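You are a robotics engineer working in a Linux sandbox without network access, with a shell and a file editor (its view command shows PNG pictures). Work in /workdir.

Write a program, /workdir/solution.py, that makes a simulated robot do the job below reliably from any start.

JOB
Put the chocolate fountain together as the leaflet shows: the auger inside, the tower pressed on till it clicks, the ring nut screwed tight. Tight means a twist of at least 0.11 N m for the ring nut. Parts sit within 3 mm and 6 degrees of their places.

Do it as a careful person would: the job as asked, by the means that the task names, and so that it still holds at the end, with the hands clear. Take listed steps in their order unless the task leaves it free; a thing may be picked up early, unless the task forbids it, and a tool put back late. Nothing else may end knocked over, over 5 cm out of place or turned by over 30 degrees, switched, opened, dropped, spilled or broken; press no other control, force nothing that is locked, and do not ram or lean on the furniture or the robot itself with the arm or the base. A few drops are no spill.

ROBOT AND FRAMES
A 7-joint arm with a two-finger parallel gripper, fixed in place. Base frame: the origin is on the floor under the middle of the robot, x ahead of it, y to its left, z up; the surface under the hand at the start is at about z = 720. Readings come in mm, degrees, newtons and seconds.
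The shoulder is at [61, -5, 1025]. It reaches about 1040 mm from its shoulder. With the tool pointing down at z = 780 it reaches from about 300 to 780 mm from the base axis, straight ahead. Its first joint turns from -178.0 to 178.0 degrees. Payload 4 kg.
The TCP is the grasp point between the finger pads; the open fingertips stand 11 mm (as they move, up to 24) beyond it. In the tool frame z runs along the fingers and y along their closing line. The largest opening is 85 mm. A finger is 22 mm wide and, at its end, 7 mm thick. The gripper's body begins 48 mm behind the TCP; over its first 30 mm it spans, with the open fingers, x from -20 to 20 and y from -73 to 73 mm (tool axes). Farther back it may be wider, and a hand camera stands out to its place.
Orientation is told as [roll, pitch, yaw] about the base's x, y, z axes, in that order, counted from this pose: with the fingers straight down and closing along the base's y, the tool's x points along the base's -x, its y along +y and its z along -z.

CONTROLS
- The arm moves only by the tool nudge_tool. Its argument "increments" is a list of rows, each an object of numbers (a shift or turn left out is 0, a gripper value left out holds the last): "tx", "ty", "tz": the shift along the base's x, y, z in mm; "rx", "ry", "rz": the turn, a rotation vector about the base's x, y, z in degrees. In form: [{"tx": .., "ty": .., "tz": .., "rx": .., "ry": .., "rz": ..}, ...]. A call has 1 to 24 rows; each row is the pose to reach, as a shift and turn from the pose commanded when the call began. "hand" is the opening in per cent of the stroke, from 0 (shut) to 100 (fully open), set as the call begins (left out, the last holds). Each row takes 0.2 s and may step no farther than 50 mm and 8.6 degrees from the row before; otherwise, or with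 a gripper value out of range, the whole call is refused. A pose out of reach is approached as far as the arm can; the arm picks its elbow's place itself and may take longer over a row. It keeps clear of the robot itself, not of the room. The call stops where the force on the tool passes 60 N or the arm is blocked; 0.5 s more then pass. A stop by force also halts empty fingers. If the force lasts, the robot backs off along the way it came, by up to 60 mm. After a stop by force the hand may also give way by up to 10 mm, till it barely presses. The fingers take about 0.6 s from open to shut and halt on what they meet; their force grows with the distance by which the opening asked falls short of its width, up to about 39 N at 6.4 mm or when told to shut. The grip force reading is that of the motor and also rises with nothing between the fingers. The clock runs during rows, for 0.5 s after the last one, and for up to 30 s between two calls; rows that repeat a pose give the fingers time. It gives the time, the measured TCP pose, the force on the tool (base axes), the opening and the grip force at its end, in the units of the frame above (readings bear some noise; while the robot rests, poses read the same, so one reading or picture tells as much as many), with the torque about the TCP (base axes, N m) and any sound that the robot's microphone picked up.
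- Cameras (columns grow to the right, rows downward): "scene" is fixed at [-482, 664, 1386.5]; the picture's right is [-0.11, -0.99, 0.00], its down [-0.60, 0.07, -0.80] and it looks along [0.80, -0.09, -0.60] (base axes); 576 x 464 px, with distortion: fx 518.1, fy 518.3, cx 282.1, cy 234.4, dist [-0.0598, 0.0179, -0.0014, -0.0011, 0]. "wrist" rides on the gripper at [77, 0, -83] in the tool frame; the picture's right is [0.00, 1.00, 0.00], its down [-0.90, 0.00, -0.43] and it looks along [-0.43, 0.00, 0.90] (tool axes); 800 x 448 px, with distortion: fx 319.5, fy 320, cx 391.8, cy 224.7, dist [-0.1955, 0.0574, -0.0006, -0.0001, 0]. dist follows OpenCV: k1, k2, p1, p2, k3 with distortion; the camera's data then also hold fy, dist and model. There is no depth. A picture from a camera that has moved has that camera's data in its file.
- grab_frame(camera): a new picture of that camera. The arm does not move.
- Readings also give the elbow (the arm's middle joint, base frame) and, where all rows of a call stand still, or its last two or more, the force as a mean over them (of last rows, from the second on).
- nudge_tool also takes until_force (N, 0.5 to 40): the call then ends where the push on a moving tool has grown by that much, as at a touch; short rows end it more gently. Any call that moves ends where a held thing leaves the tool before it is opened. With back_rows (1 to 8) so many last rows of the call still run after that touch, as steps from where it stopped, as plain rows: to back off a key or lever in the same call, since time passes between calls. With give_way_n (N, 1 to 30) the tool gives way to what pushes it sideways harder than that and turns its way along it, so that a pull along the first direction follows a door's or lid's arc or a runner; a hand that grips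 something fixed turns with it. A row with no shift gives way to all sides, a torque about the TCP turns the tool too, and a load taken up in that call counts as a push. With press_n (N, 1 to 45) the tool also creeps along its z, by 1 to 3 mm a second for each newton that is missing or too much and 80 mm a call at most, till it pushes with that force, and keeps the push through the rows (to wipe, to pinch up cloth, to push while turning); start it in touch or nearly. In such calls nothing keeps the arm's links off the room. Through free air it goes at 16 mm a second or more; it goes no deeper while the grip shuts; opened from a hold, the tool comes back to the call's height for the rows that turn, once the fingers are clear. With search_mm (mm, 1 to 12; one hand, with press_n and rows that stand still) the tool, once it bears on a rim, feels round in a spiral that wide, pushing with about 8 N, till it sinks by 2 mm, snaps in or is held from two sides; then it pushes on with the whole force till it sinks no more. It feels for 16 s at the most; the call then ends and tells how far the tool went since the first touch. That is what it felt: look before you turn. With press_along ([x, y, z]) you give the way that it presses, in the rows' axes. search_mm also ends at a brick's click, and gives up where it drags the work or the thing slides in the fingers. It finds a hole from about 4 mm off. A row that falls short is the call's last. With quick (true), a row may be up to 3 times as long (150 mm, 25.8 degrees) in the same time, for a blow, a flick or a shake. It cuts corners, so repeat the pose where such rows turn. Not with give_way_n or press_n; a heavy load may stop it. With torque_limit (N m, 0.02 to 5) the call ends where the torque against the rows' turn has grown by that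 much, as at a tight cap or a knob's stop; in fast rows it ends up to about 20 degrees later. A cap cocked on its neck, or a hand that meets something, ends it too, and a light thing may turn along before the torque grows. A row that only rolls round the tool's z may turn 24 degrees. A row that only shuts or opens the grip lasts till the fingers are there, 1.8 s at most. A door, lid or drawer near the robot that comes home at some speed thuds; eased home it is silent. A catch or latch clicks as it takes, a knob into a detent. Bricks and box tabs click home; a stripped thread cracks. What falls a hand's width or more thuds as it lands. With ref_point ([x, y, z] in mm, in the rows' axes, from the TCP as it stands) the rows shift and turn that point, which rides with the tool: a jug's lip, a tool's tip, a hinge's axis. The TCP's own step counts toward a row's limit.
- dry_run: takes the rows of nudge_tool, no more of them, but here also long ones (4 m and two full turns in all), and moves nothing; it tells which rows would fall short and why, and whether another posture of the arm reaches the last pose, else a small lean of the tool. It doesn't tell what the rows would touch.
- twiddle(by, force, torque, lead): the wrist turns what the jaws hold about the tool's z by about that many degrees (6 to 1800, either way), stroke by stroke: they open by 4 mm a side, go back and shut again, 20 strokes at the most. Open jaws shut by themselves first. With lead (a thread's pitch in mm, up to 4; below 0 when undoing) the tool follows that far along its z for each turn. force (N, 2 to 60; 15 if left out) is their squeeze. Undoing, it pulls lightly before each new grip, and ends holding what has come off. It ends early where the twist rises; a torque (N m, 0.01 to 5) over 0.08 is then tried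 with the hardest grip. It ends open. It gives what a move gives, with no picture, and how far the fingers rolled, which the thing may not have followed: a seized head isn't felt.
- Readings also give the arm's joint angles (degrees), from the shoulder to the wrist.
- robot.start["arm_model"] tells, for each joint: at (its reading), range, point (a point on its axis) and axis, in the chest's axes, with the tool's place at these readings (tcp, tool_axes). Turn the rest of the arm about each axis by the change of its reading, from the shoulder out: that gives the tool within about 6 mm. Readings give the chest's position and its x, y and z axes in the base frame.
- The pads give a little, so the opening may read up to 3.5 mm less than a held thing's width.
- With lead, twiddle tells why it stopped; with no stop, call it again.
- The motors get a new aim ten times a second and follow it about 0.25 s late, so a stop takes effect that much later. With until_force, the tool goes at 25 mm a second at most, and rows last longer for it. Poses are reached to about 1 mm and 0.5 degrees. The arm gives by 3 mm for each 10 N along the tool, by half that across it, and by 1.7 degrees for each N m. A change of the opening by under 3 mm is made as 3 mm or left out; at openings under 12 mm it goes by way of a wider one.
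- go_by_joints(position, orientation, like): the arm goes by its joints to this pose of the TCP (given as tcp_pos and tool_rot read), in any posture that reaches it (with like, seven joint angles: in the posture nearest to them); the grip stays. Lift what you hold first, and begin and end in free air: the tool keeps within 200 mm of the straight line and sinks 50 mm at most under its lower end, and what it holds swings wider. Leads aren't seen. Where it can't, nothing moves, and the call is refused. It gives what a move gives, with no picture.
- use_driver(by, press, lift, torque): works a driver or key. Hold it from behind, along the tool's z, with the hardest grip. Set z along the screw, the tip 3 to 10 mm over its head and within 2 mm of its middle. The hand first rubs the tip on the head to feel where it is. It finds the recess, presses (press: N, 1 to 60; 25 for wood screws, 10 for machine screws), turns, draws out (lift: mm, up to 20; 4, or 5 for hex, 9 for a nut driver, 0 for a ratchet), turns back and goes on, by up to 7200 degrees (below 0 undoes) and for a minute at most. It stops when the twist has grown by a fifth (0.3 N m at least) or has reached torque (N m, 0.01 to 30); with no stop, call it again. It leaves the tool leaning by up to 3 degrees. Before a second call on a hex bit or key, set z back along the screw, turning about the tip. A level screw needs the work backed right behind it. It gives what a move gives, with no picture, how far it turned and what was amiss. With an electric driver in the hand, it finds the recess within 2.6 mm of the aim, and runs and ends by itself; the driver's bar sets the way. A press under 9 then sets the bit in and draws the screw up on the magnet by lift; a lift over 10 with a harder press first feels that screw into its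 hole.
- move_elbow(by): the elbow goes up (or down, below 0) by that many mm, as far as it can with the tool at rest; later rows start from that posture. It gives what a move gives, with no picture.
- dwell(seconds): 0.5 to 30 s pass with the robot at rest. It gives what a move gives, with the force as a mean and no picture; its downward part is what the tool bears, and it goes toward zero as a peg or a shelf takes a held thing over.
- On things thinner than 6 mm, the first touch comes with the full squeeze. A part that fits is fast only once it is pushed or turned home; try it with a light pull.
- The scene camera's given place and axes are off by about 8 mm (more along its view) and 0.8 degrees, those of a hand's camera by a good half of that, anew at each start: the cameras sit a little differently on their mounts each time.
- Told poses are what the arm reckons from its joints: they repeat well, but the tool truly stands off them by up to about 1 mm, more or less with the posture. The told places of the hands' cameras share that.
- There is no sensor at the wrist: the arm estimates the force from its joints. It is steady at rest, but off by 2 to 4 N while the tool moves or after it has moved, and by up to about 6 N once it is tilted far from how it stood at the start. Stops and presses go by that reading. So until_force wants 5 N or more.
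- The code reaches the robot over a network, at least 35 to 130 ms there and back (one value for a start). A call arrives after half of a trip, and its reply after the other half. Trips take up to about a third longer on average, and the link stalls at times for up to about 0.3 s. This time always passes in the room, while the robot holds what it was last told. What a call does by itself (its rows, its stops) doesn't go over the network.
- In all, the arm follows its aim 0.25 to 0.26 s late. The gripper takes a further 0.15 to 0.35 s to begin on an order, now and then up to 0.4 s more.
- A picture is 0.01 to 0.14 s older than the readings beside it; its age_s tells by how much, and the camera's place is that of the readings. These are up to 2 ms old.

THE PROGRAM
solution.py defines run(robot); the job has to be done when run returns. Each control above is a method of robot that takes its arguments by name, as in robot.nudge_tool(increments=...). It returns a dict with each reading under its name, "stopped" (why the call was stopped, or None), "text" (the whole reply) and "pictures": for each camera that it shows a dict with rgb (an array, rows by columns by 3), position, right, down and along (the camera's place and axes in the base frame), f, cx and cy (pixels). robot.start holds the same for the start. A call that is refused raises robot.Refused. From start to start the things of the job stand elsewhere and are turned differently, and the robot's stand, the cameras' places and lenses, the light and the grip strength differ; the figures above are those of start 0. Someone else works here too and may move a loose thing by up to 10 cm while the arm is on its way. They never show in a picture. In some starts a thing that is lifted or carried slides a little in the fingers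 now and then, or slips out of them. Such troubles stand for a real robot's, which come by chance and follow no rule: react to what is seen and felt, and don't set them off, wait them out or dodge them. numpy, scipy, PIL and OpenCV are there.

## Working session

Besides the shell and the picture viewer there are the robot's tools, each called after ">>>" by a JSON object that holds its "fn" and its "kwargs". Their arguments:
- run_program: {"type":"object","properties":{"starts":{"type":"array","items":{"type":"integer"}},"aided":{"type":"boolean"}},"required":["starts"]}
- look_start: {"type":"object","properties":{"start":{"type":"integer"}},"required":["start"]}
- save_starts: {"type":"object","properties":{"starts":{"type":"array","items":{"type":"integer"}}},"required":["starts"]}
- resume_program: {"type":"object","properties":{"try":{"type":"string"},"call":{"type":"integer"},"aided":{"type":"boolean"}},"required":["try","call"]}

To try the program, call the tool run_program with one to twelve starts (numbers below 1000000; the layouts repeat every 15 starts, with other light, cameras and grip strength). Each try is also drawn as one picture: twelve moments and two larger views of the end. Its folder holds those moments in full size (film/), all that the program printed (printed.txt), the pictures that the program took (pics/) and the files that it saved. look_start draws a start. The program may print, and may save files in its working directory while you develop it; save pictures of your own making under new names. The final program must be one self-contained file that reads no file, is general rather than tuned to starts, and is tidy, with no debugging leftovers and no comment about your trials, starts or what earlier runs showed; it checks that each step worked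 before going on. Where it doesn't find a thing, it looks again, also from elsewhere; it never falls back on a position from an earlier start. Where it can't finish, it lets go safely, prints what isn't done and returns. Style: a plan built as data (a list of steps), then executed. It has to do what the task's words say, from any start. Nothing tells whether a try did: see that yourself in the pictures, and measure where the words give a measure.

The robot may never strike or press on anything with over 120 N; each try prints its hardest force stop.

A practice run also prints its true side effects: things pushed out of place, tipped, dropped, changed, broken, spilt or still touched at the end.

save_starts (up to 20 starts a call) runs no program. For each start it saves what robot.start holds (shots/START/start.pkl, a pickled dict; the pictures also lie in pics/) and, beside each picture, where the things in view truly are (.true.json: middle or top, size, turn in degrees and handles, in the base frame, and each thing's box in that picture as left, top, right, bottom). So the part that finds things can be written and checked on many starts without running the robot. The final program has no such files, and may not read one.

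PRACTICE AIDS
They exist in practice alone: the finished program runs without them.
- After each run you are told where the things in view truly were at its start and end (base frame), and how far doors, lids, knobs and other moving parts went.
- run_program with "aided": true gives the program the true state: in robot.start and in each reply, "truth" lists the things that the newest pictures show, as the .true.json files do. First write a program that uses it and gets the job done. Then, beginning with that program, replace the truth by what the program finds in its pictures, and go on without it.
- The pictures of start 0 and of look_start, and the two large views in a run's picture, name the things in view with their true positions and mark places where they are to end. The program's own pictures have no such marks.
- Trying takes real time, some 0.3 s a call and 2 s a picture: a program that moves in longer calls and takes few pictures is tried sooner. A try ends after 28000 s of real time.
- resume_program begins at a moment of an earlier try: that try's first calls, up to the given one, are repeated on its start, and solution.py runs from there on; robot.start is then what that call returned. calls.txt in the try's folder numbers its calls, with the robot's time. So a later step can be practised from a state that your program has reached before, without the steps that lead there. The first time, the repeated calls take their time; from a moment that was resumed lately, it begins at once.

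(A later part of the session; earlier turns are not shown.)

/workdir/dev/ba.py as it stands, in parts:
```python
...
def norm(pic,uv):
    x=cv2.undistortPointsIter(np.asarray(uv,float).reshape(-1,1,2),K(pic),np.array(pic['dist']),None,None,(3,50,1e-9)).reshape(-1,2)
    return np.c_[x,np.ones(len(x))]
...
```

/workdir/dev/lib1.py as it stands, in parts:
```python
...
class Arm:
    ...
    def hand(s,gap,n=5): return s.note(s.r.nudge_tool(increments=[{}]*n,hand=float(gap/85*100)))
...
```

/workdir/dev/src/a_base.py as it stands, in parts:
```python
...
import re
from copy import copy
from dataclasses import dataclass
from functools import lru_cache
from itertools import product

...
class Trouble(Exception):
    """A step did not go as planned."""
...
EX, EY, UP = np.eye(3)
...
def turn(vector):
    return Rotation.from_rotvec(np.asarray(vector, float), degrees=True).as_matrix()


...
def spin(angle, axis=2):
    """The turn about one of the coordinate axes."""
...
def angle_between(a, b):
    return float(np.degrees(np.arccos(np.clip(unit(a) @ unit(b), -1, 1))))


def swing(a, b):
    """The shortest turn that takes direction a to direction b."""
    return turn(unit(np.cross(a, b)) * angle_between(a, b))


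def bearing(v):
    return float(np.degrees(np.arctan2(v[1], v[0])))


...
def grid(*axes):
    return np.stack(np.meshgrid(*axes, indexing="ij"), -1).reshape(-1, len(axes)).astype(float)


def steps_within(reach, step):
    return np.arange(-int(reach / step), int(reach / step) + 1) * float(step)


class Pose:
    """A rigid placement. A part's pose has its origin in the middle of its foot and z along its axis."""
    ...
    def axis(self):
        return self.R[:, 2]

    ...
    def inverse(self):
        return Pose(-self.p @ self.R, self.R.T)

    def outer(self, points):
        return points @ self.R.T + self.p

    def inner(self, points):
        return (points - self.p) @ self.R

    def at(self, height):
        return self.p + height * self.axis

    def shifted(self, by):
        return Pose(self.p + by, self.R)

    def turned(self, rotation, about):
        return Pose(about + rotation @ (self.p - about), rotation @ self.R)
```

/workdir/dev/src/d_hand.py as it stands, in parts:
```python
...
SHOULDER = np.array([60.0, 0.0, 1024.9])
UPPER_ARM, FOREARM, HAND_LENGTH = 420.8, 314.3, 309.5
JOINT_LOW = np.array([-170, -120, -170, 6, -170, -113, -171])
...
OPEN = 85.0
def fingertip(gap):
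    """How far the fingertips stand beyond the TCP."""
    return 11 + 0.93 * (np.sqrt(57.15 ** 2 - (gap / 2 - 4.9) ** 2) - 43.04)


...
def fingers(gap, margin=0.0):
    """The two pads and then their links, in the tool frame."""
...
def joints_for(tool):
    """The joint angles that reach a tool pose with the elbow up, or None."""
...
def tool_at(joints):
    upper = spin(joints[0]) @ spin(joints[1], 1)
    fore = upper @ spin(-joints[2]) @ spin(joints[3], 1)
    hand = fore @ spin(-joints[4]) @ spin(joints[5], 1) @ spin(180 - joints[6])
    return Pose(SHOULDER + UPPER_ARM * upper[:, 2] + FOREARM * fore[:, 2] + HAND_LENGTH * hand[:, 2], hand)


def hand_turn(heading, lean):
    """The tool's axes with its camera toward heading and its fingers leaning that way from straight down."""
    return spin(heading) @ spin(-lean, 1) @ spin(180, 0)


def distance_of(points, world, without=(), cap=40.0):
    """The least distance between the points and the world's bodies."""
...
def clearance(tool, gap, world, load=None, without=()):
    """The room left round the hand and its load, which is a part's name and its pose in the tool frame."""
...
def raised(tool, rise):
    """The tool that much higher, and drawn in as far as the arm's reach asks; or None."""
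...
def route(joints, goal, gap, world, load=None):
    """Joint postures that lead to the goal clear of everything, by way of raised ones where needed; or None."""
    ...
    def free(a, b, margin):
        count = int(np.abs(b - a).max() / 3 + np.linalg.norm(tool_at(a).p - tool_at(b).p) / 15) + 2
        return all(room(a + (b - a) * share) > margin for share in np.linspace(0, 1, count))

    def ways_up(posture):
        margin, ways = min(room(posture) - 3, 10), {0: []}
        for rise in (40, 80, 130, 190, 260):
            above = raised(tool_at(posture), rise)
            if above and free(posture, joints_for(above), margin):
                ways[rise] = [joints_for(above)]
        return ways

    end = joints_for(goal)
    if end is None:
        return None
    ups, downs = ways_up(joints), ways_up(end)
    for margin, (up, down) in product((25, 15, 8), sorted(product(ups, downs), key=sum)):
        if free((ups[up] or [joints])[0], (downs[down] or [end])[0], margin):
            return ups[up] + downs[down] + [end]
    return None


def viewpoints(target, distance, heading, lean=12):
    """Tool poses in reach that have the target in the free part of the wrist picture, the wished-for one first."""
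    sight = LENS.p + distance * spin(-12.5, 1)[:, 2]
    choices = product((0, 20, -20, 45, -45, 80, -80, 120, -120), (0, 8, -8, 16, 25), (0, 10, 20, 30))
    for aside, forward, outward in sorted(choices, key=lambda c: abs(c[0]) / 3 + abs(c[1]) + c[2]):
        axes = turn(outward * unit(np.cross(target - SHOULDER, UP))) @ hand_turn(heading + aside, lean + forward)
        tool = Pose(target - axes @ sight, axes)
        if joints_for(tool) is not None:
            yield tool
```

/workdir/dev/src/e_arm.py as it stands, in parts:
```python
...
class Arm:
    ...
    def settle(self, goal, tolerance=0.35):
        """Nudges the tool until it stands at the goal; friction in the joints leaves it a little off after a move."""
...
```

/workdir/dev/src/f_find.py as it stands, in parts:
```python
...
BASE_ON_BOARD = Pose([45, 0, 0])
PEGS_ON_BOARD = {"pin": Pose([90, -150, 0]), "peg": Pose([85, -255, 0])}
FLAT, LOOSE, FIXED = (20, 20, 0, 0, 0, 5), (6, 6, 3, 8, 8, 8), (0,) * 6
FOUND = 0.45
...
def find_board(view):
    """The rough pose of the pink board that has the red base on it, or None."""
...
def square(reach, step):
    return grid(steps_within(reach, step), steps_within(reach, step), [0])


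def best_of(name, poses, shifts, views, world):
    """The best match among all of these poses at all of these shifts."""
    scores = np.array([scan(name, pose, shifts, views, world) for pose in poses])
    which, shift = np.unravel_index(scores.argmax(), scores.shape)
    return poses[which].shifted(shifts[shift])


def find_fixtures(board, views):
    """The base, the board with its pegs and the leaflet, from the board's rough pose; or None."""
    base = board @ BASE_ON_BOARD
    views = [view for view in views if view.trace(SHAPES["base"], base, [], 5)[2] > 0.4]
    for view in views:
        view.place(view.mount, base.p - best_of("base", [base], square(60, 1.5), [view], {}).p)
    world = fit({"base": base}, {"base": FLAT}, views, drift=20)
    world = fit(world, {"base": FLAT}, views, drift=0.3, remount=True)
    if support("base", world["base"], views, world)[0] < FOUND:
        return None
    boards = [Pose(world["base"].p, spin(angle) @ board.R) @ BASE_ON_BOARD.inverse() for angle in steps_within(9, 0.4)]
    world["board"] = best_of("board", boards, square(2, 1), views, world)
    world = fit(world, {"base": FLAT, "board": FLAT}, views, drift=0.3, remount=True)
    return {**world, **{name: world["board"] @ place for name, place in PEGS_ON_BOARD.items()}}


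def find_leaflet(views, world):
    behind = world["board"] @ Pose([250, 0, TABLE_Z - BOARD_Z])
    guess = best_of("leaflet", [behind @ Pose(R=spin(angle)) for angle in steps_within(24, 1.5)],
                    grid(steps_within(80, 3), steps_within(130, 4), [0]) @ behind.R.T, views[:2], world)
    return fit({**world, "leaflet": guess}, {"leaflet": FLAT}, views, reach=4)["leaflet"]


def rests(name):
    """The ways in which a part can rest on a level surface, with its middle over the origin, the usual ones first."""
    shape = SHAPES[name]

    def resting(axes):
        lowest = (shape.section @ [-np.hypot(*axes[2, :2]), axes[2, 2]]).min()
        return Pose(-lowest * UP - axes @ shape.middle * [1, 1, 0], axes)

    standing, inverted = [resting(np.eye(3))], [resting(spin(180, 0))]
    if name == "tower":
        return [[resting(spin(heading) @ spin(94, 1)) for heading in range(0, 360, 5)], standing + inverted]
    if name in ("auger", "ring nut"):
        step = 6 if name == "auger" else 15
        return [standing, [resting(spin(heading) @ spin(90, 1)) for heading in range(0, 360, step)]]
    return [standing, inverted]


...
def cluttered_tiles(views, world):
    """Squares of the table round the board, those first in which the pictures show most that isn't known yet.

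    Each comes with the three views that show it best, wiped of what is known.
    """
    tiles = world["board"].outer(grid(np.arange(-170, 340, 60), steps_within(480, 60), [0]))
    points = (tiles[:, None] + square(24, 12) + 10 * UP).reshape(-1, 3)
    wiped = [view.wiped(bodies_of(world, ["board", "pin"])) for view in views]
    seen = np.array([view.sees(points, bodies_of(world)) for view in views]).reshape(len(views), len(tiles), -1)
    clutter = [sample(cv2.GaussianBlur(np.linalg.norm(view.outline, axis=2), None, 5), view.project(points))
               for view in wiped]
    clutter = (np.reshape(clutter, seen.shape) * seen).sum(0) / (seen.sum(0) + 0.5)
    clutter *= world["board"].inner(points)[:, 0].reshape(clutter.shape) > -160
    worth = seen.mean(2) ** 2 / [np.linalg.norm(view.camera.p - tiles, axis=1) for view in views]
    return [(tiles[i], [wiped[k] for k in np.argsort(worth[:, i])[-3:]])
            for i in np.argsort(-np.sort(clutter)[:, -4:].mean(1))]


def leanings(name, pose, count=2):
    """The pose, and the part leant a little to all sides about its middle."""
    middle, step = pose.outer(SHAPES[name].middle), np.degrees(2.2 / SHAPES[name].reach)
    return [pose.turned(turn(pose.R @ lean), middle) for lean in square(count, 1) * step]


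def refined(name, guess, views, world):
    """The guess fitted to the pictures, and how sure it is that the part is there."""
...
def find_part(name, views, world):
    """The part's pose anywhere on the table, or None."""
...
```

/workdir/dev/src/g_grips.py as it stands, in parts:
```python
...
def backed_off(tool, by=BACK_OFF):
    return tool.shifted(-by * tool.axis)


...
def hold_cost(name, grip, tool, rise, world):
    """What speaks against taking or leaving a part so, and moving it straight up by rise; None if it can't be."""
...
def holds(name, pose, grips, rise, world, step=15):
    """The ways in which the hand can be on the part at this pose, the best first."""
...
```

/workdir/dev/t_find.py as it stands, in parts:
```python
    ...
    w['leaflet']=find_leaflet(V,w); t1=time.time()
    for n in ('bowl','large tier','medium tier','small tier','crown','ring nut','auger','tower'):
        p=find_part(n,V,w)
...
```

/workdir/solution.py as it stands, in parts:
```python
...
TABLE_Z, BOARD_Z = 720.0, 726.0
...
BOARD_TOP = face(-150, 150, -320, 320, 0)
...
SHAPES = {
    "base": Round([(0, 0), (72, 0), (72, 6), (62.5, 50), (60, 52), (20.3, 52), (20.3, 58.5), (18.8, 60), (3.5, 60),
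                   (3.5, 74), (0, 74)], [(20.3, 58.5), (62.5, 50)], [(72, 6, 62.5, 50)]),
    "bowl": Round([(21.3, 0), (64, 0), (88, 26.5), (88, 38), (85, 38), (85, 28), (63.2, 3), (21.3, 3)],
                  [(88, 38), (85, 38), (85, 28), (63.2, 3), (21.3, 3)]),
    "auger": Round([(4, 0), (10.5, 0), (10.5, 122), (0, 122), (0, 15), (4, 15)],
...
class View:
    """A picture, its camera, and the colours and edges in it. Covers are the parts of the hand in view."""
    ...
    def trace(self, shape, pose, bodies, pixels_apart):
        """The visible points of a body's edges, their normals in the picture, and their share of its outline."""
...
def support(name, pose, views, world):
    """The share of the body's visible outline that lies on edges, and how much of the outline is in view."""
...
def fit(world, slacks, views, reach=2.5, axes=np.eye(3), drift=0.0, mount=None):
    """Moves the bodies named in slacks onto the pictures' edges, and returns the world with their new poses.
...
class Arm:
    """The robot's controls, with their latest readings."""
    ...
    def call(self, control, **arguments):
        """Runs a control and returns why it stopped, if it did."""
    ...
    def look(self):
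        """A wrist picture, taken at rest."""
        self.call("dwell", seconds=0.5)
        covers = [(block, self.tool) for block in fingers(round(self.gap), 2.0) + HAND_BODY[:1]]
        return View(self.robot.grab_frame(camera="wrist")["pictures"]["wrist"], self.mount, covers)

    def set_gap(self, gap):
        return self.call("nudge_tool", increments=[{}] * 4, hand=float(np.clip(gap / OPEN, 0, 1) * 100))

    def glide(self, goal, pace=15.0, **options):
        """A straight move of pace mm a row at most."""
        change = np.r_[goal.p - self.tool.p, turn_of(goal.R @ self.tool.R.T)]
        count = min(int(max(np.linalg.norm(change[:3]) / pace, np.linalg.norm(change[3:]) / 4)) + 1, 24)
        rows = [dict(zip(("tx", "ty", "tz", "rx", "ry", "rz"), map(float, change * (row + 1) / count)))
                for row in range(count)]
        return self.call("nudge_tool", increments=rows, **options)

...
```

```bash
cd /workdir; python3 - <<'E'
p='dev/src/d_hand.py'; s=open(p).read()
s=s.replace('''    return Pose(SHOULDER + UPPER_ARM * upper[:, 2] + FOREARM * fore[:, 2] + HAND_LENGTH * hand[:, 2], hand)''','''    return Pose(SHOULDER + upper @ [0, -ELBOW_OFFSET, UPPER_ARM] + fore @ [0, ELBOW_OFFSET, FOREARM]
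                + HAND_LENGTH * hand[:, 2], hand)''')
s=s.replace('UPPER_ARM, FOREARM, HAND_LENGTH = 420.8, 314.3, 309.5','UPPER_ARM, FOREARM, HAND_LENGTH, ELBOW_OFFSET = 420.8, 314.3, 309.5, 12.3')
i=s.index('    def ways_up'); j=s.index('def viewpoints')
s=s[:i]+'''    def ways_up(posture):
        tool, margin, ways = tool_at(posture), min(room(posture) - 3, 10), {0: []}
        for rise, back in product((40, 80, 130, 190, 260), (0, 50, 100)):
            stops = [tool.shifted(-back * tool.axis)] if back else []
            stops.append(raised((stops or [tool])[0], rise))
            way = [joints_for(stop) if stop else None for stop in stops]
            if rise not in ways and all(b is not None and free(a, b, margin) for a, b in zip([posture] + way, way)):
                ways[rise] = way
        return ways

    end = joints_for(goal)
    if end is None:
        return None
    if free(joints, end, 25):
        return [end]
    ups, downs = ways_up(joints), ways_up(end)
    for margin, (up, down) in product((25, 15, 8), sorted(product(ups, downs), key=sum)):
        if free((ups[up] or [joints])[-1], (downs[down] or [end])[-1], margin):
            return ups[up] + downs[down][::-1] + [end]
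    return None


'''+s[j:]
open(p,'w').write(s)
E
cat > dev/src/h_job.py <<'E'


# ---------------------------------------------------------------- the job

@dataclass(frozen=True)
class Place:
    """Where a part belongs. Heights are those of its foot over the foot of the base.

    The part is lined up anew at each gate on its way down. Play is how far it may sit off the fountain's axis.
    """
    seat: float
    gates: tuple
    play: float


PLACES = {
    "bowl": Place(52, (92, 65), 0.6),
    "auger": Place(60, (100, 78), 0.5),
    "tower": Place(55, (200, 186, 120, 66), 0.1),
    "large tier": Place(94, (215, 127), 0.3),
    "medium tier": Place(120, (215, 153), 0.3),
    "small tier": Place(146, (215, 175), 0.3),
    "crown": Place(181, (218, 205), 0.5),
    "ring nut": Place(190, (218, 205), 0.3),
}
NUT_TIGHT_HEIGHT, NUT_TORQUE, THREAD_PITCH = 184.0, 0.2, 2.0
LIFT = 35.0
SEARCH_ORDER = ("bowl", "large tier", "medium tier", "small tier", "crown", "ring nut", "auger", "tower")
FEELERS = [reach * spin(angle)[:, 0] for reach, first in ((0, 0), (1.3, 0), (2.4, 45))
           for angle in range(first, 360, 90 if reach else 360)]

# Where the wrist camera looks: the spot on the board, the distance, the turn aside and the lean.
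OVERVIEW = ((10, 0, 0), 430, 0, 12)
LEAFLET_VIEW = ((300, 0, 90), 420, 0, 45)
SIDE_VIEWS = (((10, 230, 0), 350, 25, 12), ((50, -250, 0), 350, -25, 12))
FURTHER_VIEWS = (((170, 250, 0), 380, -50, 20), ((170, -250, 0), 380, 50, 20), ((-90, 0, 0), 380, 0, 12),
                 ((0, 430, 0), 380, 0, 12), ((0, -430, 0), 380, 0, 12))


class Job:
    """What is known of the table, and the actions that the plan is made of."""

    def __init__(self, robot):
        self.robot, self.arm = robot, Arm(robot)
        self.world, self.mounted = {}, []
        self.held, self.grip = None, None

    # ------------------------------------------------------------ moving

    def check(self, stopped):
        if self.held and abs(self.arm.gap - self.grip.width) > 4:
            name, self.held = self.held, None
            raise Trouble(f"the {name} has left the fingers")
        if stopped:
            raise Trouble(f"the arm was stopped: {stopped}")

    def route_to(self, goal):
        load = self.held and (self.held, self.grip.tool.inverse())
        return route(self.arm.joints, goal, self.arm.gap, self.world, load)

    def travel(self, *goals):
        """Goes to the first of the goals to which there is a clear way."""
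        for goal in goals:
            postures = self.route_to(goal)
            if postures:
                for posture in postures:
                    self.check(self.arm.swing(posture))
                return
        raise Trouble("there is no clear way for the hand")

    def look_at(self, spot, distance, aside, lean):
        board = self.world["board"]
        goals = viewpoints(board.outer(np.array(spot, float)), distance, bearing(board.R[:, 0]) + aside, lean)
        self.travel(*islice(goals, 12))
        return self.arm.look()

    def on_axis(self, height):
        return self.world["base"].shifted(height * UP)

    # ------------------------------------------------------------ looking

    def survey(self):
        """Finds the board, the leaflet and the parts, and how the wrist camera sits on its mount."""
        board = self.rough_board()
        self.world = {"board": board, "leaflet": board @ Pose([220, 0, 0])}
        self.arm.set_gap(OPEN)
        views = [self.look_at(*view) for view in (OVERVIEW, LEAFLET_VIEW) + SIDE_VIEWS]
        over_base = raised(Pose(board.outer(np.array([35, 0, 100])), hand_turn(bearing(board.p - SHOULDER), 0)), 110)
        for twist in (-115, 0, 115):
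            self.travel(over_base @ Pose(R=spin(twist)))
            views.append(self.arm.look())
        world = find_fixtures(board, views)
        if not world:
            raise Trouble("the fountain's base is not to be seen")
        world["leaflet"] = find_leaflet(views, world)
        for name in SEARCH_ORDER:
            pose = find_part(name, views, world)
            if pose:
                world[name] = pose
        slacks = {"base": FLAT, "board": FLAT, **{name: LOOSE for name in PLACES if name in world}}
        self.world = fit(world, slacks, views, reach=1.5, drift=0.3, remount=True)
        self.arm.mount = views[0].mount
        self.find_missing()

    def rough_board(self):
        board = find_board(View(self.robot.grab_frame(camera="scene")["pictures"]["scene"]))
        for heading in (30, -20, 80, -70):
            if board:
                break
            self.travel(*islice(viewpoints(SHOULDER * [1, 1, 0] + spin(heading) @ [560, 0, BOARD_Z], 520, heading), 5))
            board = find_board(self.arm.look())
        if not board:
            raise Trouble("the kit's board is not to be seen")
        return board

    def find_missing(self):
        """Looks for the parts whose places aren't known, from more and more sides."""
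        views = []
        for more in ((OVERVIEW,) + SIDE_VIEWS, FURTHER_VIEWS):
            missing = [name for name in SEARCH_ORDER if name not in self.world and name != self.held]
            views += [self.look_at(*view) for view in more if missing]
            for name in missing:
                pose = find_part(name, views, self.world)
                if pose:
                    self.world[name] = pose

    def take_stock(self):
        """Checks that the loose parts still lie where they did, and finds those that don't."""
        view = self.look_at(*OVERVIEW)
        for name in [name for name in PLACES if name in self.world and name not in self.mounted]:
            pose = fit(self.world, {name: (1.5, 1.5, 0.5, 0.5, 0.5, 1)}, [view])[name]
            share, in_view = support(name, pose, [view], self.world)
            if in_view > 0.3 and share < 0.33:
                del self.world[name]
        self.find_missing()

    def look_closely(self, name):
        """Corrects a part's pose from a picture taken just before the hand goes for it."""
        view, pose = self.arm.look(), self.world[name]
        guess = best_of(name, leanings(name, pose, 1), square(7, 0.7), [view], self.world)
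        guess = pose.shifted(guess.outer(SHAPES[name].middle) - pose.outer(SHAPES[name].middle))
        self.world = fit({**self.world, name: guess}, {name: (3, 3, 0.7, 1.5, 1.5, 3)}, [view], reach=4)
        if support(name, self.world[name], [view], self.world)[0] < 0.35:
            del self.world[name]
            raise Trouble(f"the {name} is no longer where it was")

    def look_at_fountain(self):
        """A picture whose camera is placed by the fountain's edges, which makes up for the arm's own error."""
        view, world = self.arm.look(), dict(self.world)
        if self.held:
            world[self.held] = self.arm.tool @ self.grip.tool.inverse()
        slacks = {name: np.array([1, 1, 0.3, 1, 1, 0]) * PLACES[name].play for name in self.mounted}
        fit(world, {"base": FIXED, **slacks}, [view], reach=3, drift=1.0)
        return view

    def measure_grip(self, view):
        """Finds how the held part sits in the fingers now."""
        name, tool = self.held, self.arm.tool.shifted(view.drift)
        pose, pivot = tool @ self.grip.tool.inverse(), tool.at(fingertip(self.arm.gap) - 8)
        step = np.degrees(1.5 / SHAPES[name].reach)
        poses = [pose.turned(turn(angle * tool.R[:, 1]), pivot) for angle in steps_within(max(3 * step, 8), step)]
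        guess = best_of(name, poses, grid(steps_within(7, 0.7), (0,), steps_within(7, 0.7)) @ tool.R.T, [view], self.world)
        fits = [fit({**self.world, name: start}, {name: (1.5, 0.7, 1.5, 2, 3, 2)}, [view], reach=3, axes=tool.R)[name]
                for start in (pose, guess)]
        shares = [support(name, found, [view], self.world)[0] + bonus for found, bonus in zip(fits, (0.03, 0))]
        if max(shares) > 0.3:
            self.grip = replace(self.grip, tool=fits[int(np.argmax(shares))].inverse() @ tool)

    def find_on_fountain(self, name, view):
        """The part's pose at its seat or anywhere above it, or None."""
        place = PLACES[name]
        shifts = grid((-1, 0, 1), (-1, 0, 1), np.arange(-8, place.gates[0] - place.seat, 0.7))
        guess = best_of(name, leanings(name, self.on_axis(place.seat)), shifts, [view], self.world)
        fits = [fit({**self.world, name: start}, {name: (1, 1, 2, 3, 3, 1)}, [view], reach=3)[name]
                for start in (self.on_axis(place.seat), guess)]
        shares = [support(name, found, [view], self.world)[0] + bonus for found, bonus in zip(fits, (0.03, 0))]
        return fits[int(np.argmax(shares))] if max(shares) > 0.33 else None

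    # ------------------------------------------------------------ taking and leaving

    def best_hold(self, name, pose, world):
        """The best hold on the part at this pose that also serves to put it on the fountain, or None."""
        place, best = PLACES[name], None
        rise = LIFT if np.hypot(*(pose.p - world["base"].p)[:2]) > 20 else self.on_axis(place.gates[0]).p[2] - pose.p[2]
        for grip in sorted(GRIPS[name], key=lambda grip: grip.cost):
            picks = holds(name, pose, [grip], rise, world)
            seats = picks and holds(name, self.on_axis(place.seat), [grip], place.gates[0] - place.seat, world, 30)
            if seats and (not best or picks[0].cost + seats[0].cost - grip.cost < best.cost):
                best = replace(picks[0], cost=picks[0].cost + seats[0].cost - grip.cost)
        return best

    def take(self, name, hold):
        """Picks the part up, after a last look at it."""
        seen_at = self.world[name]
        self.travel(backed_off(hold.tool))
        self.arm.set_gap(hold.grip.opening)
        self.look_closely(name)
        pose = self.world[name]
        tool = hold.tool.turned(swing(seen_at.axis, pose.axis), seen_at.p).shifted(pose.p - seen_at.p)
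        if hold_cost(name, hold.grip, tool, LIFT, self.world) is None:
            raise Trouble(f"the {name} has to be taken another way")
        self.check(self.arm.glide(backed_off(tool, 10), pace=5, until_force=12))
        self.check(self.arm.glide(tool, pace=2, until_force=12))
        self.arm.settle(tool, 0.6)
        self.arm.set_gap(0)
        del self.world[name]
        if abs(self.arm.gap - hold.grip.width) > 3:
            raise Trouble(f"the fingers did not shut on the {name} as planned")
        self.held, self.grip = name, replace(hold.grip, tool=pose.inverse() @ self.arm.tool, width=self.arm.gap)
        self.check(self.arm.glide(self.arm.tool.shifted(LIFT * UP), pace=6))
        self.measure_grip(self.arm.look())

    def release(self):
        """Lets go of the part and draws the hand back along its fingers."""
        name, self.held = self.held, None
        self.world[name] = self.arm.tool @ self.grip.tool.inverse()
        self.arm.set_gap(self.grip.opening)
        self.check(self.arm.glide(backed_off(self.arm.tool), pace=8))

    def spare_places(self, name, worlds):
        """Poses on the board at which the part lies free in all these worlds, the roomiest first."""
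        board, shape = self.world["board"], SHAPES[name]
        turns = rests(name)[0]
        places = []
        for spot, rest in product(board.outer(grid(steps_within(120, 30), steps_within(300, 30), [0])), turns[::6]):
            pose = rest.shifted(spot)
            skin = pose.outer(shape.skin[::3])
            if (np.abs(board.inner(skin)[:, :2]) < BOARD_TOP[-1][:2]).all():
                room = min(distance_of(skin, world, [name, "board"], 70) for world in worlds)
                places.append((room - 0.1 * abs(np.hypot(*(spot - SHOULDER)[:2]) - 520), room, pose))
        return [pose for _, room, pose in sorted(places, key=lambda place: -place[0]) if room > 15]

    def shift(self, name, later):
        """Lays the part somewhere from where it can be put on the fountain, once the world is as later."""
        picks = [self.grip] if self.held else holds(name, self.world[name], GRIPS[name] + SHIFTING_GRIPS.get(name, []),
                                                    LIFT, self.world, 10)
        if not picks:
            raise Trouble(f"the hand can't get at the {name}")
        if not self.held:
            self.take(name, picks[0])
        for pose in self.spare_places(name, (self.world, later))[:60]:
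            ways = holds(name, pose, [self.grip], LIFT, self.world, 10)
            if ways and ways[0].cost < self.grip.cost + 25 and self.best_hold(name, pose, later):
                return self.put_down(ways[0].tool)
        raise Trouble(f"there is no room for the {name}")

    def put_down(self, tool):
        in_part = self.grip.tool
        self.travel(tool.shifted(LIFT * UP))
        self.measure_grip(self.arm.look())
        sunk = min((tool @ grip.inverse()).outer(SHAPES[self.held].skin)[:, 2].min() for grip in (in_part, self.grip.tool))
        self.arm.glide(tool.shifted((BOARD_Z + 5 - sunk) * UP), pace=5, until_force=8)
        self.arm.glide(self.arm.tool.shifted(-7 * UP), pace=1.2, until_force=5)
        name = self.held
        self.release()
        self.world[name] = refined(name, self.world[name], [self.arm.look()], self.world)[0]

    def make_room(self):
        """Moves any part out of the way that the hand couldn't get at once the fountain has grown beside it."""
        later = dict(self.world)
        for name, place in PLACES.items():
            if name in self.world and not self.best_hold(name, self.world[name], later):
                if not holds(name, self.world[name], GRIPS[name] + SHIFTING_GRIPS.get(name, []), LIFT, later, 10):
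                    self.shift(name, later)
            later[name] = self.on_axis(place.seat)

    # ------------------------------------------------------------ building

    def mount(self, name):
        """Puts the part on the fountain, and checks that it sits there."""
        if not self.held:
            self.take_stock()
            if name not in self.world:
                raise Trouble(f"the {name} is not to be seen")
            if self.is_seated(name, self.world[name]):
                return self.count_as_mounted(name)
            hold = self.best_hold(name, self.world[name], self.world)
            if not hold:
                self.shift(name, self.world)
                hold = self.best_hold(name, self.world[name], self.world)
            if not hold:
                raise Trouble(f"the {name} lies badly")
            self.take(name, hold)
        self.insert(name)
        if name == "tower":
            self.press_tower()
        self.release()
        pose = self.find_on_fountain(name, self.look_at_fountain())
        if not pose:
            del self.world[name]
            raise Trouble(f"the {name} is not on the fountain")
        self.world[name] = pose
        if not self.is_seated(name, pose):
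            raise Trouble(f"the {name} does not sit right")
        self.count_as_mounted(name)

    def is_seated(self, name, pose):
        off = pose.p - self.on_axis(PLACES[name].seat).p
        return np.hypot(*off[:2]) < 2.5 and abs(off[2]) < 2.2 and pose.tilt < 4

    def count_as_mounted(self, name):
        self.world[name] = self.on_axis(PLACES[name].seat)
        self.mounted.append(name)

    def insert(self, name):
        """Lowers the held part to its seat. Where it catches, it is lifted and tried again a little aside."""
        place = PLACES[name]
        rise = place.gates[0] - place.seat
        ways = holds(name, self.on_axis(place.seat), [self.grip], rise, self.world, 10)
        if not ways:
            self.shift(name, self.world)
            raise Trouble(f"the {name} had turned in the fingers")
        self.travel(*[way.tool.shifted(rise * UP) for way in ways[:6]])
        for gate, end in zip(place.gates, place.gates[1:] + (place.seat - 1.5,)):
            for feeler in FEELERS:
                drift = self.line_up(gate, feeler)
                stopped = self.lower(gate, end, feeler - drift, steer=end > place.seat)
                self.check(None)
                height = (self.arm.tool.shifted(drift) @ self.grip.tool.inverse()).p[2] - self.on_axis(0).p[2]
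                if not stopped or height < place.seat + 2.5:
                    break
                self.check(self.arm.glide(self.arm.tool.shifted((gate + 1 - height) * UP), pace=4))
            else:
                raise Trouble(f"the {name} does not go down")

    def tool_for(self, height, offset):
        """The tool pose, near the present one, that holds the part upright on the fountain's axis at this height."""
        part = self.arm.tool @ self.grip.tool.inverse()
        return Pose(self.on_axis(height).p + offset, swing(part.axis, UP) @ part.R) @ self.grip.tool

    def line_up(self, height, feeler):
        """Brings the held part over the fountain's axis by sight, and returns the arm's error there."""
        for _ in range(3):
            view = self.look_at_fountain()
            self.check(None)
            self.measure_grip(view)
            goal = self.tool_for(height, feeler - view.drift)
            small = np.linalg.norm(goal.p - self.arm.tool.p) < 4 and angle_between(goal.axis, self.arm.tool.axis) < 2.5
            self.arm.settle(goal)
            if small:
                break
        return view.drift

    def lower(self, start, end, offset, steer):
        """Goes down till the part meets something. Where it is free to, it is steered along the axis in short legs."""
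        legs = int((start - end) / 18) + 1 if steer else 1
        for height in np.linspace(start, end, legs + 1)[1:]:
            stopped = self.arm.glide(self.tool_for(height, offset), pace=4 if steer else 2, until_force=7)
            if stopped:
                return stopped
        return None

    def press_tower(self):
        """Pushes down with what the hand holds or stands on, till the tower clicks."""
        for force in (22, 28, 34):
            if not self.arm.tower_clicked:
                self.arm.call("nudge_tool", increments=[{}] * 6, press_n=force, press_along=[0, 0, -1])
        self.arm.glide(self.arm.tool.shifted(2 * UP), pace=1)
        if not self.arm.tower_clicked:
            raise Trouble("the tower does not click")

    def hover_over_top(self, tip_height, gap):
        """Brings the hand upright over the fountain's top, as near as its reach allows.

        Returns the tool pose that has the fingertips at this height when they are so far apart.
        """
        out = bearing(self.world["base"].p - SHOULDER)
        choices = []
        for lean, twist in product((0, 1, 2, 3, 4, 6, 8), (-40, -10, -70, 20, 50)):
            axes = hand_turn(out, lean) @ spin(twist)
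            tool = Pose(self.on_axis(tip_height + 6).p - (fingertip(gap) - 6) * axes[:, 2], axes)
            hover = tool.shifted(30 * UP).turned(hand_turn(out, lean + 3) @ hand_turn(out, lean).T, tool.p + 30 * UP)
            if joints_for(tool.shifted(2 * UP)) is not None:
                choices.append((tool, tool.shifted(30 * UP) if joints_for(tool.shifted(30 * UP)) is not None else hover))
        for tool, hover in choices:
            if self.route_to(hover):
                self.travel(hover)
                return tool
        raise Trouble("the fountain's top is out of reach")

    def keep_tower_clicked(self):
        """Presses the tower home again with the fingertips, if it was heard to come loose."""
        if "tower" in self.mounted and not self.arm.tower_clicked:
            top = self.world["ring nut" if "ring nut" in self.mounted else "tower"]
            gap, top = (28, top.at(22)) if "ring nut" in self.mounted else (20, top.at(146))
            tool = self.hover_over_top(top[2] - self.on_axis(0).p[2], gap)
            self.arm.set_gap(gap)
            tool = tool.shifted(-self.look_at_fountain().drift)
            self.arm.glide(tool.shifted(5 * UP), pace=4, until_force=8)
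            self.arm.glide(tool, pace=1.5, until_force=6)
            self.press_tower()
            self.check(self.arm.glide(self.arm.tool.shifted(20 * UP), pace=5))

    def tighten_nut(self):
        """Screws the ring nut down till the twist has risen, and checks that it sits low enough for that."""
        name = "ring nut"
        self.keep_tower_clicked()
        height = self.world[name].p[2] - self.on_axis(0).p[2]
        tool = self.hover_over_top(height + 10, 40)
        self.arm.set_gap(54)
        tool = tool.shifted(-self.look_at_fountain().drift)
        self.check(self.arm.glide(tool, pace=4, until_force=10))
        for _ in range(12):
            self.arm.settle(tool, 0.3)
            stopped = self.arm.call("twiddle", by=300, force=20, torque=NUT_TORQUE, lead=THREAD_PITCH) or ""
            if not self.arm.tower_clicked:
                self.arm.set_gap(0)
                self.press_tower()
                self.arm.set_gap(54)
            elif "torque" in stopped:
                break
            sunk = min(tool.p[2] - self.arm.tool.p[2], tool.at(fingertip(40))[2] - self.on_axis(194).p[2])
            tool = tool.shifted(-max(sunk, 0) * UP)
            self.arm.glide(tool)
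        self.arm.set_gap(60)
        self.check(self.arm.glide(backed_off(self.arm.tool, 18), pace=5))
        self.mounted.remove(name)
        self.world[name] = self.find_on_fountain(name, self.look_at_fountain()) or self.world[name]
        self.mounted.append(name)
        if "torque" not in stopped or self.world[name].p[2] > self.on_axis(NUT_TIGHT_HEIGHT + 1.8).p[2]:
            raise Trouble("the ring nut is not tight")

    def withdraw(self):
        """Takes the hand clear, and checks that everything is still in its place."""
        self.keep_tower_clicked()
        view = self.look_at((45, 0, 120), 330, 0, 40)
        for name in self.mounted:
            pose = fit(self.world, {name: (1, 1, 1, 1, 1, 1)}, [view])[name]
            share, in_view = support(name, pose, [view], self.world)
            if in_view > 0.3 and share < 0.25:
                raise Trouble(f"the {name} is not in its place")

    # ------------------------------------------------------------ when something has gone wrong

    def back_out(self):
        """Gets the hand into free air, with the part if it holds one."""
        if self.held:
            self.arm.glide(self.arm.tool.shifted(10 * UP), pace=3, until_force=15)
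            return
        self.arm.set_gap(self.arm.gap + 12)
        if clearance(self.arm.tool, self.arm.gap, self.world) < 40:
            self.arm.glide(backed_off(self.arm.tool, 45), pace=5, until_force=15)

    def give_up(self):
        """Puts down what the hand holds and takes the hand clear, as far as that can be done."""
        with suppress(Trouble):
            if self.held:
                self.shift(self.held, self.world)
        with suppress(Trouble):
            if "board" in self.world and not self.held:
                self.look_at(*OVERVIEW)


@dataclass(frozen=True)
class Step:
    aim: str
    action: object
    arguments: tuple = ()
    attempts: int = 3


PLAN = [
    Step("find the kit", Job.survey, attempts=2),
    Step("make room round the base", Job.make_room, attempts=4),
    Step("put the bowl on the base", Job.mount, ("bowl",), 7),
    Step("stand the auger on the shaft", Job.mount, ("auger",), 7),
    Step("press the tower on over the auger", Job.mount, ("tower",), 7),
    Step("slide the large tier down the tower", Job.mount, ("large tier",), 7),
    Step("slide the medium tier down the tower", Job.mount, ("medium tier",), 7),
    Step("slide the small tier down the tower", Job.mount, ("small tier",), 7),
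    Step("put the crown on", Job.mount, ("crown",), 7),
    Step("set the ring nut on its thread", Job.mount, ("ring nut",), 7),
    Step("screw the ring nut tight", Job.tighten_nut, attempts=4),
    Step("check the fountain with the hand clear", Job.withdraw, attempts=2),
]


def carry_out(job, step):
    for _ in range(step.attempts):
        try:
            step.action(job, *step.arguments)
            return True
        except Trouble as trouble:
            print(f"{step.aim}: {trouble}")
            with suppress(Trouble):
                job.back_out()
    return False


def run(robot):
    job = Job(robot)
    for index, step in enumerate(PLAN):
        if not carry_out(job, step):
            job.give_up()
            print("Not done: " + "; ".join(later.aim for later in PLAN[index:]) + ".")
            return
    print("The fountain is put together.")
E
python3 - <<'E'
p='/workdir/dev/src/a_base.py'; s=open(p).read()
s=s.replace('from copy import copy\nfrom dataclasses import dataclass','from contextlib import suppress\nfrom copy import copy\nfrom dataclasses import dataclass, replace').replace('from itertools import product','from itertools import islice, product')
open(p,'w').write(s)
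p='/workdir/dev/src/f_find.py'; s=open(p).read()
i=s.index('    base = board @ BASE_ON_BOARD\n'); j=s.index('def find_leaflet')
s=s[:i]+'''    base = board @ BASE_ON_BOARD
    facing = [view for view in views if view.trace(SHAPES["base"], base, [], 5)[2] > 0.4]
    for view in facing:
        view.place(view.mount, base.p - best_of("base", [base], square(60, 1.5), [view], {}).p)
    world = fit({"base": base}, {"base": FIXED}, facing, drift=40)
    world = fit(world, {"base": FLAT}, views, drift=0.3, remount=True)
    if support("base", world["base"], views, world)[0] < FOUND:
        return None
    boards = [Pose(world["base"].p, spin(angle) @ board.R) @ BASE_ON_BOARD.inverse() for angle in steps_within(9, 0.4)]
    world["board"] = best_of("board", boards, square(2, 1), views, world)
    world = fit(world, {"base": FLAT, "board": FLAT}, views, drift=0.3, remount=True)
    return {**world, **{name: world["board"] @ place for name, place in PEGS_ON_BOARD.items()}}


'''+s[j:]
open(p,'w').write(s)
E
cat > dev/rec.py <<'E'


# ---- practice recorder
import pickle as _pickle, traceback as _tb, time as _time
np.set_printoptions(suppress=True, precision=1, linewidth=200)
_LOG = []
def _say(*a): _LOG.append(f'[{len(_R.log) - 1} {_R.t:.0f}s] ' + ' '.join(str(x) for x in a))
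class _Rec:
    def __init__(s, robot):
        s._r = robot; s.start = robot.start; s.Refused = robot.Refused; s.log = [('start', {}, robot.start)]; s.t = 0
    def __getattr__(s, name):
        def f(**kw):
            try: rep = getattr(s._r, name)(**kw)
            except s.Refused as e:
                s.log.append((name, kw, str(e))); _say('REFUSED', name, e); raise
            s.log.append((name, kw, rep)); s.t = rep.get('time', s.t)
            if rep.get('heard') or rep.get('stopped') or name == 'twiddle':
                _say(name, 'heard', rep.get('heard'), '|', (rep.get('stopped') or '')[:90], rep.get('tcp_pos'), rep.get('ft_force'), rep.get('finger_gap'), rep.get('fingers rolled', ''))
            return rep
        return f
def _wrap(name, after=None, before=None):
    f = getattr(Job, name)
    def g(self, *a):
        b = before(self, *a) if before else None
        r = f(self, *a)
        if after: after(self, r, b, *a)
        return r
    setattr(Job, name, g)
def _d(a, b): return f'{a.p - b.p} {angle_between(a.axis, b.axis):.1f}deg'
_wrap('take', before=lambda s, n, h: _say('TAKE', n, 'cost %.0f' % h.cost, 'lean %.0f' % angle_between(h.tool.axis, -UP), 'open', h.grip.opening, joints_for(h.tool).round()), after=lambda s, r, b, n, h: _say('  gap', s.grip.width))
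_wrap('look_closely', before=lambda s, n: s.world[n], after=lambda s, r, b, n: _say('  close look', _d(s.world[n], b)))
def _mg(s, r, b, v):
    t = s.arm.tool.shifted(v.drift); p = t @ s.grip.tool.inverse()
    _say('  grip', _d(s.grip.tool.inverse(), b.inverse()), 'sup %.2f' % support(s.held, p, [v], s.world)[0], 'drift', v.drift, 'at', p.p - s.world['base'].p, 'tilt %.1f' % p.tilt)
_wrap('measure_grip', before=lambda s, v: s.grip.tool, after=_mg)
def _at(s): p = s.arm.tool @ s.grip.tool.inverse(); return p.p - s.world['base'].p
_wrap('lower', before=lambda s, a, e, o, **k: _at(s) - o, after=lambda s, r, b, a, e, o, *k: _say('  lower', b, '->', _at(s) - o, s.arm.force)) if 0 else None
_low = Job.lower
def _lower(s, a, e, o, steer):
    b = _at(s) - o; r = _low(s, a, e, o, steer); _say('  lower', b, '->', _at(s) - o, 'F', s.arm.force); return r
Job.lower = _lower
_wrap('find_on_fountain', after=lambda s, r, b, n, v: _say('  SEAT', n, r and (_d(r, s.on_axis(PLACES[n].seat)), '%.2f' % support(n, r, [v], s.world)[0]), 'drift', v.drift))
_wrap('put_down', before=lambda s, t: _say('PUT DOWN', s.held, t.p))
_wrap('find_missing', before=lambda s: [n for n in PLACES if n not in s.world], after=lambda s, r, b: b and _say('SEARCHED', {n: n in s.world and (s.world[n].outer(SHAPES[n].middle).round().tolist(), round(s.world[n].tilt)) for n in b}))
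_run = run; _print = print
def print(*a): _print(*a); _say('>>>', *a)
def run(robot):
    global _R
    _R = _Rec(robot)
    try: _run(_R)
    except Exception: print(_tb.format_exc())
    finally:
        open('log.txt', 'w').write('\n'.join(_LOG) + '\n')
        if not getattr(robot, 'replay', False): _pickle.dump(_R.log, open('rec.pkl', 'wb'))
E
cat > dev/mk.sh <<'E'
cd /workdir; if [ "$1" = final ]; then cat dev/src/*.py > solution.py; else cat dev/src/*.py dev/rec.py > solution.py; fi; python3 -m py_compile solution.py && wc -l solution.py
E
sh dev/mk.sh; python3 - <<'E'
exec(open('/workdir/dev/load.py').read())
for s in (1,14,6):
    st=pickle.load(open(f'/workdir/shots/{s}/start.pkl','rb')); print(tool_at(np.array(st['joint angles'])).p-st['tcp_pos'])
E
```

```text
1482 solution.py
[ 0.02 -0.34  0.59]
[ 0.3  -1.14 -0.12]
[ 0.46 -0.8   0.4 ]
```

>>> {"fn": "run_program", "kwargs": {"starts": [15], "aided": true}}

```text
start 15: the program ran to its end; ended at 770 s after 599 calls; force stops 0; side effects: none; picture: runs/014_start15/film.png
truly, at the start (base frame, mm): crown middle [2.0, 691.0, 731.0], turned 21.0 degrees; fountain bowl middle [177.0, 778.0, 745.0], turned -45.0 degrees; auger middle [460.0, 559.0, 787.0], turned -45.0 degrees; large tier middle [421.0, 392.0, 739.0], turned -45.0 degrees; medium tier middle [145.0, 626.0, 739.0], turned -45.0 degrees; small tier middle [265.0, 455.0, 739.0], turned 13.0 degrees; fountain tower middle [544.0, 439.0, 748.0], turned 160.0 degrees; ring nut middle [331.0, 328.0, 734.0], turned -134.0 degrees
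truly, at the end (base frame, mm): crown middle [2.0, 691.0, 731.0], turned 21.0 degrees; fountain bowl middle [320.0, 633.0, 797.0], turned -83.0 degrees; auger middle [320.0, 633.0, 847.0], turned -45.0 degrees; large tier middle [420.0, 393.0, 739.0], turned -45.0 degrees; medium tier middle [145.0, 626.0, 739.0], turned -45.0 degrees; small tier middle [264.0, 455.0, 739.0], turned 13.0 degrees; fountain tower middle [544.0, 441.0, 748.0], turned 102.0 degrees; ring nut middle [330.0, 328.0, 734.0], turned -133.0 degrees; fountain base middle [320.0, 633.0, 763.0], turned -45.0 degrees; chocolate fountain kit board middle [290.0, 601.0, 730.0], turned -45.0 degrees; chocolate fountain leaflet middle [437.0, 834.0, 853.0], turned -44.0 degrees
stand the auger on the shaft: the auger does not sit right
stand the auger on the shaft: the auger does not go down
stand the auger on the shaft: the auger does not go down
stand the auger on the shaft: the auger does not sit right
stand the auger on the shaft: the auger does not go down
stand the auger on the shaft: the auger does not go down
stand the auger on the shaft: the auger does not sit right
Not done: stand the auger on the shaft; press the tower on over the auger; slide the large tier down the tower; slide the medium tier down the tower; slide the small tier down the tower; put the crown on; set the ring nut on its thread; screw the ring nut tight; check the fountain with the hand clear.
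```

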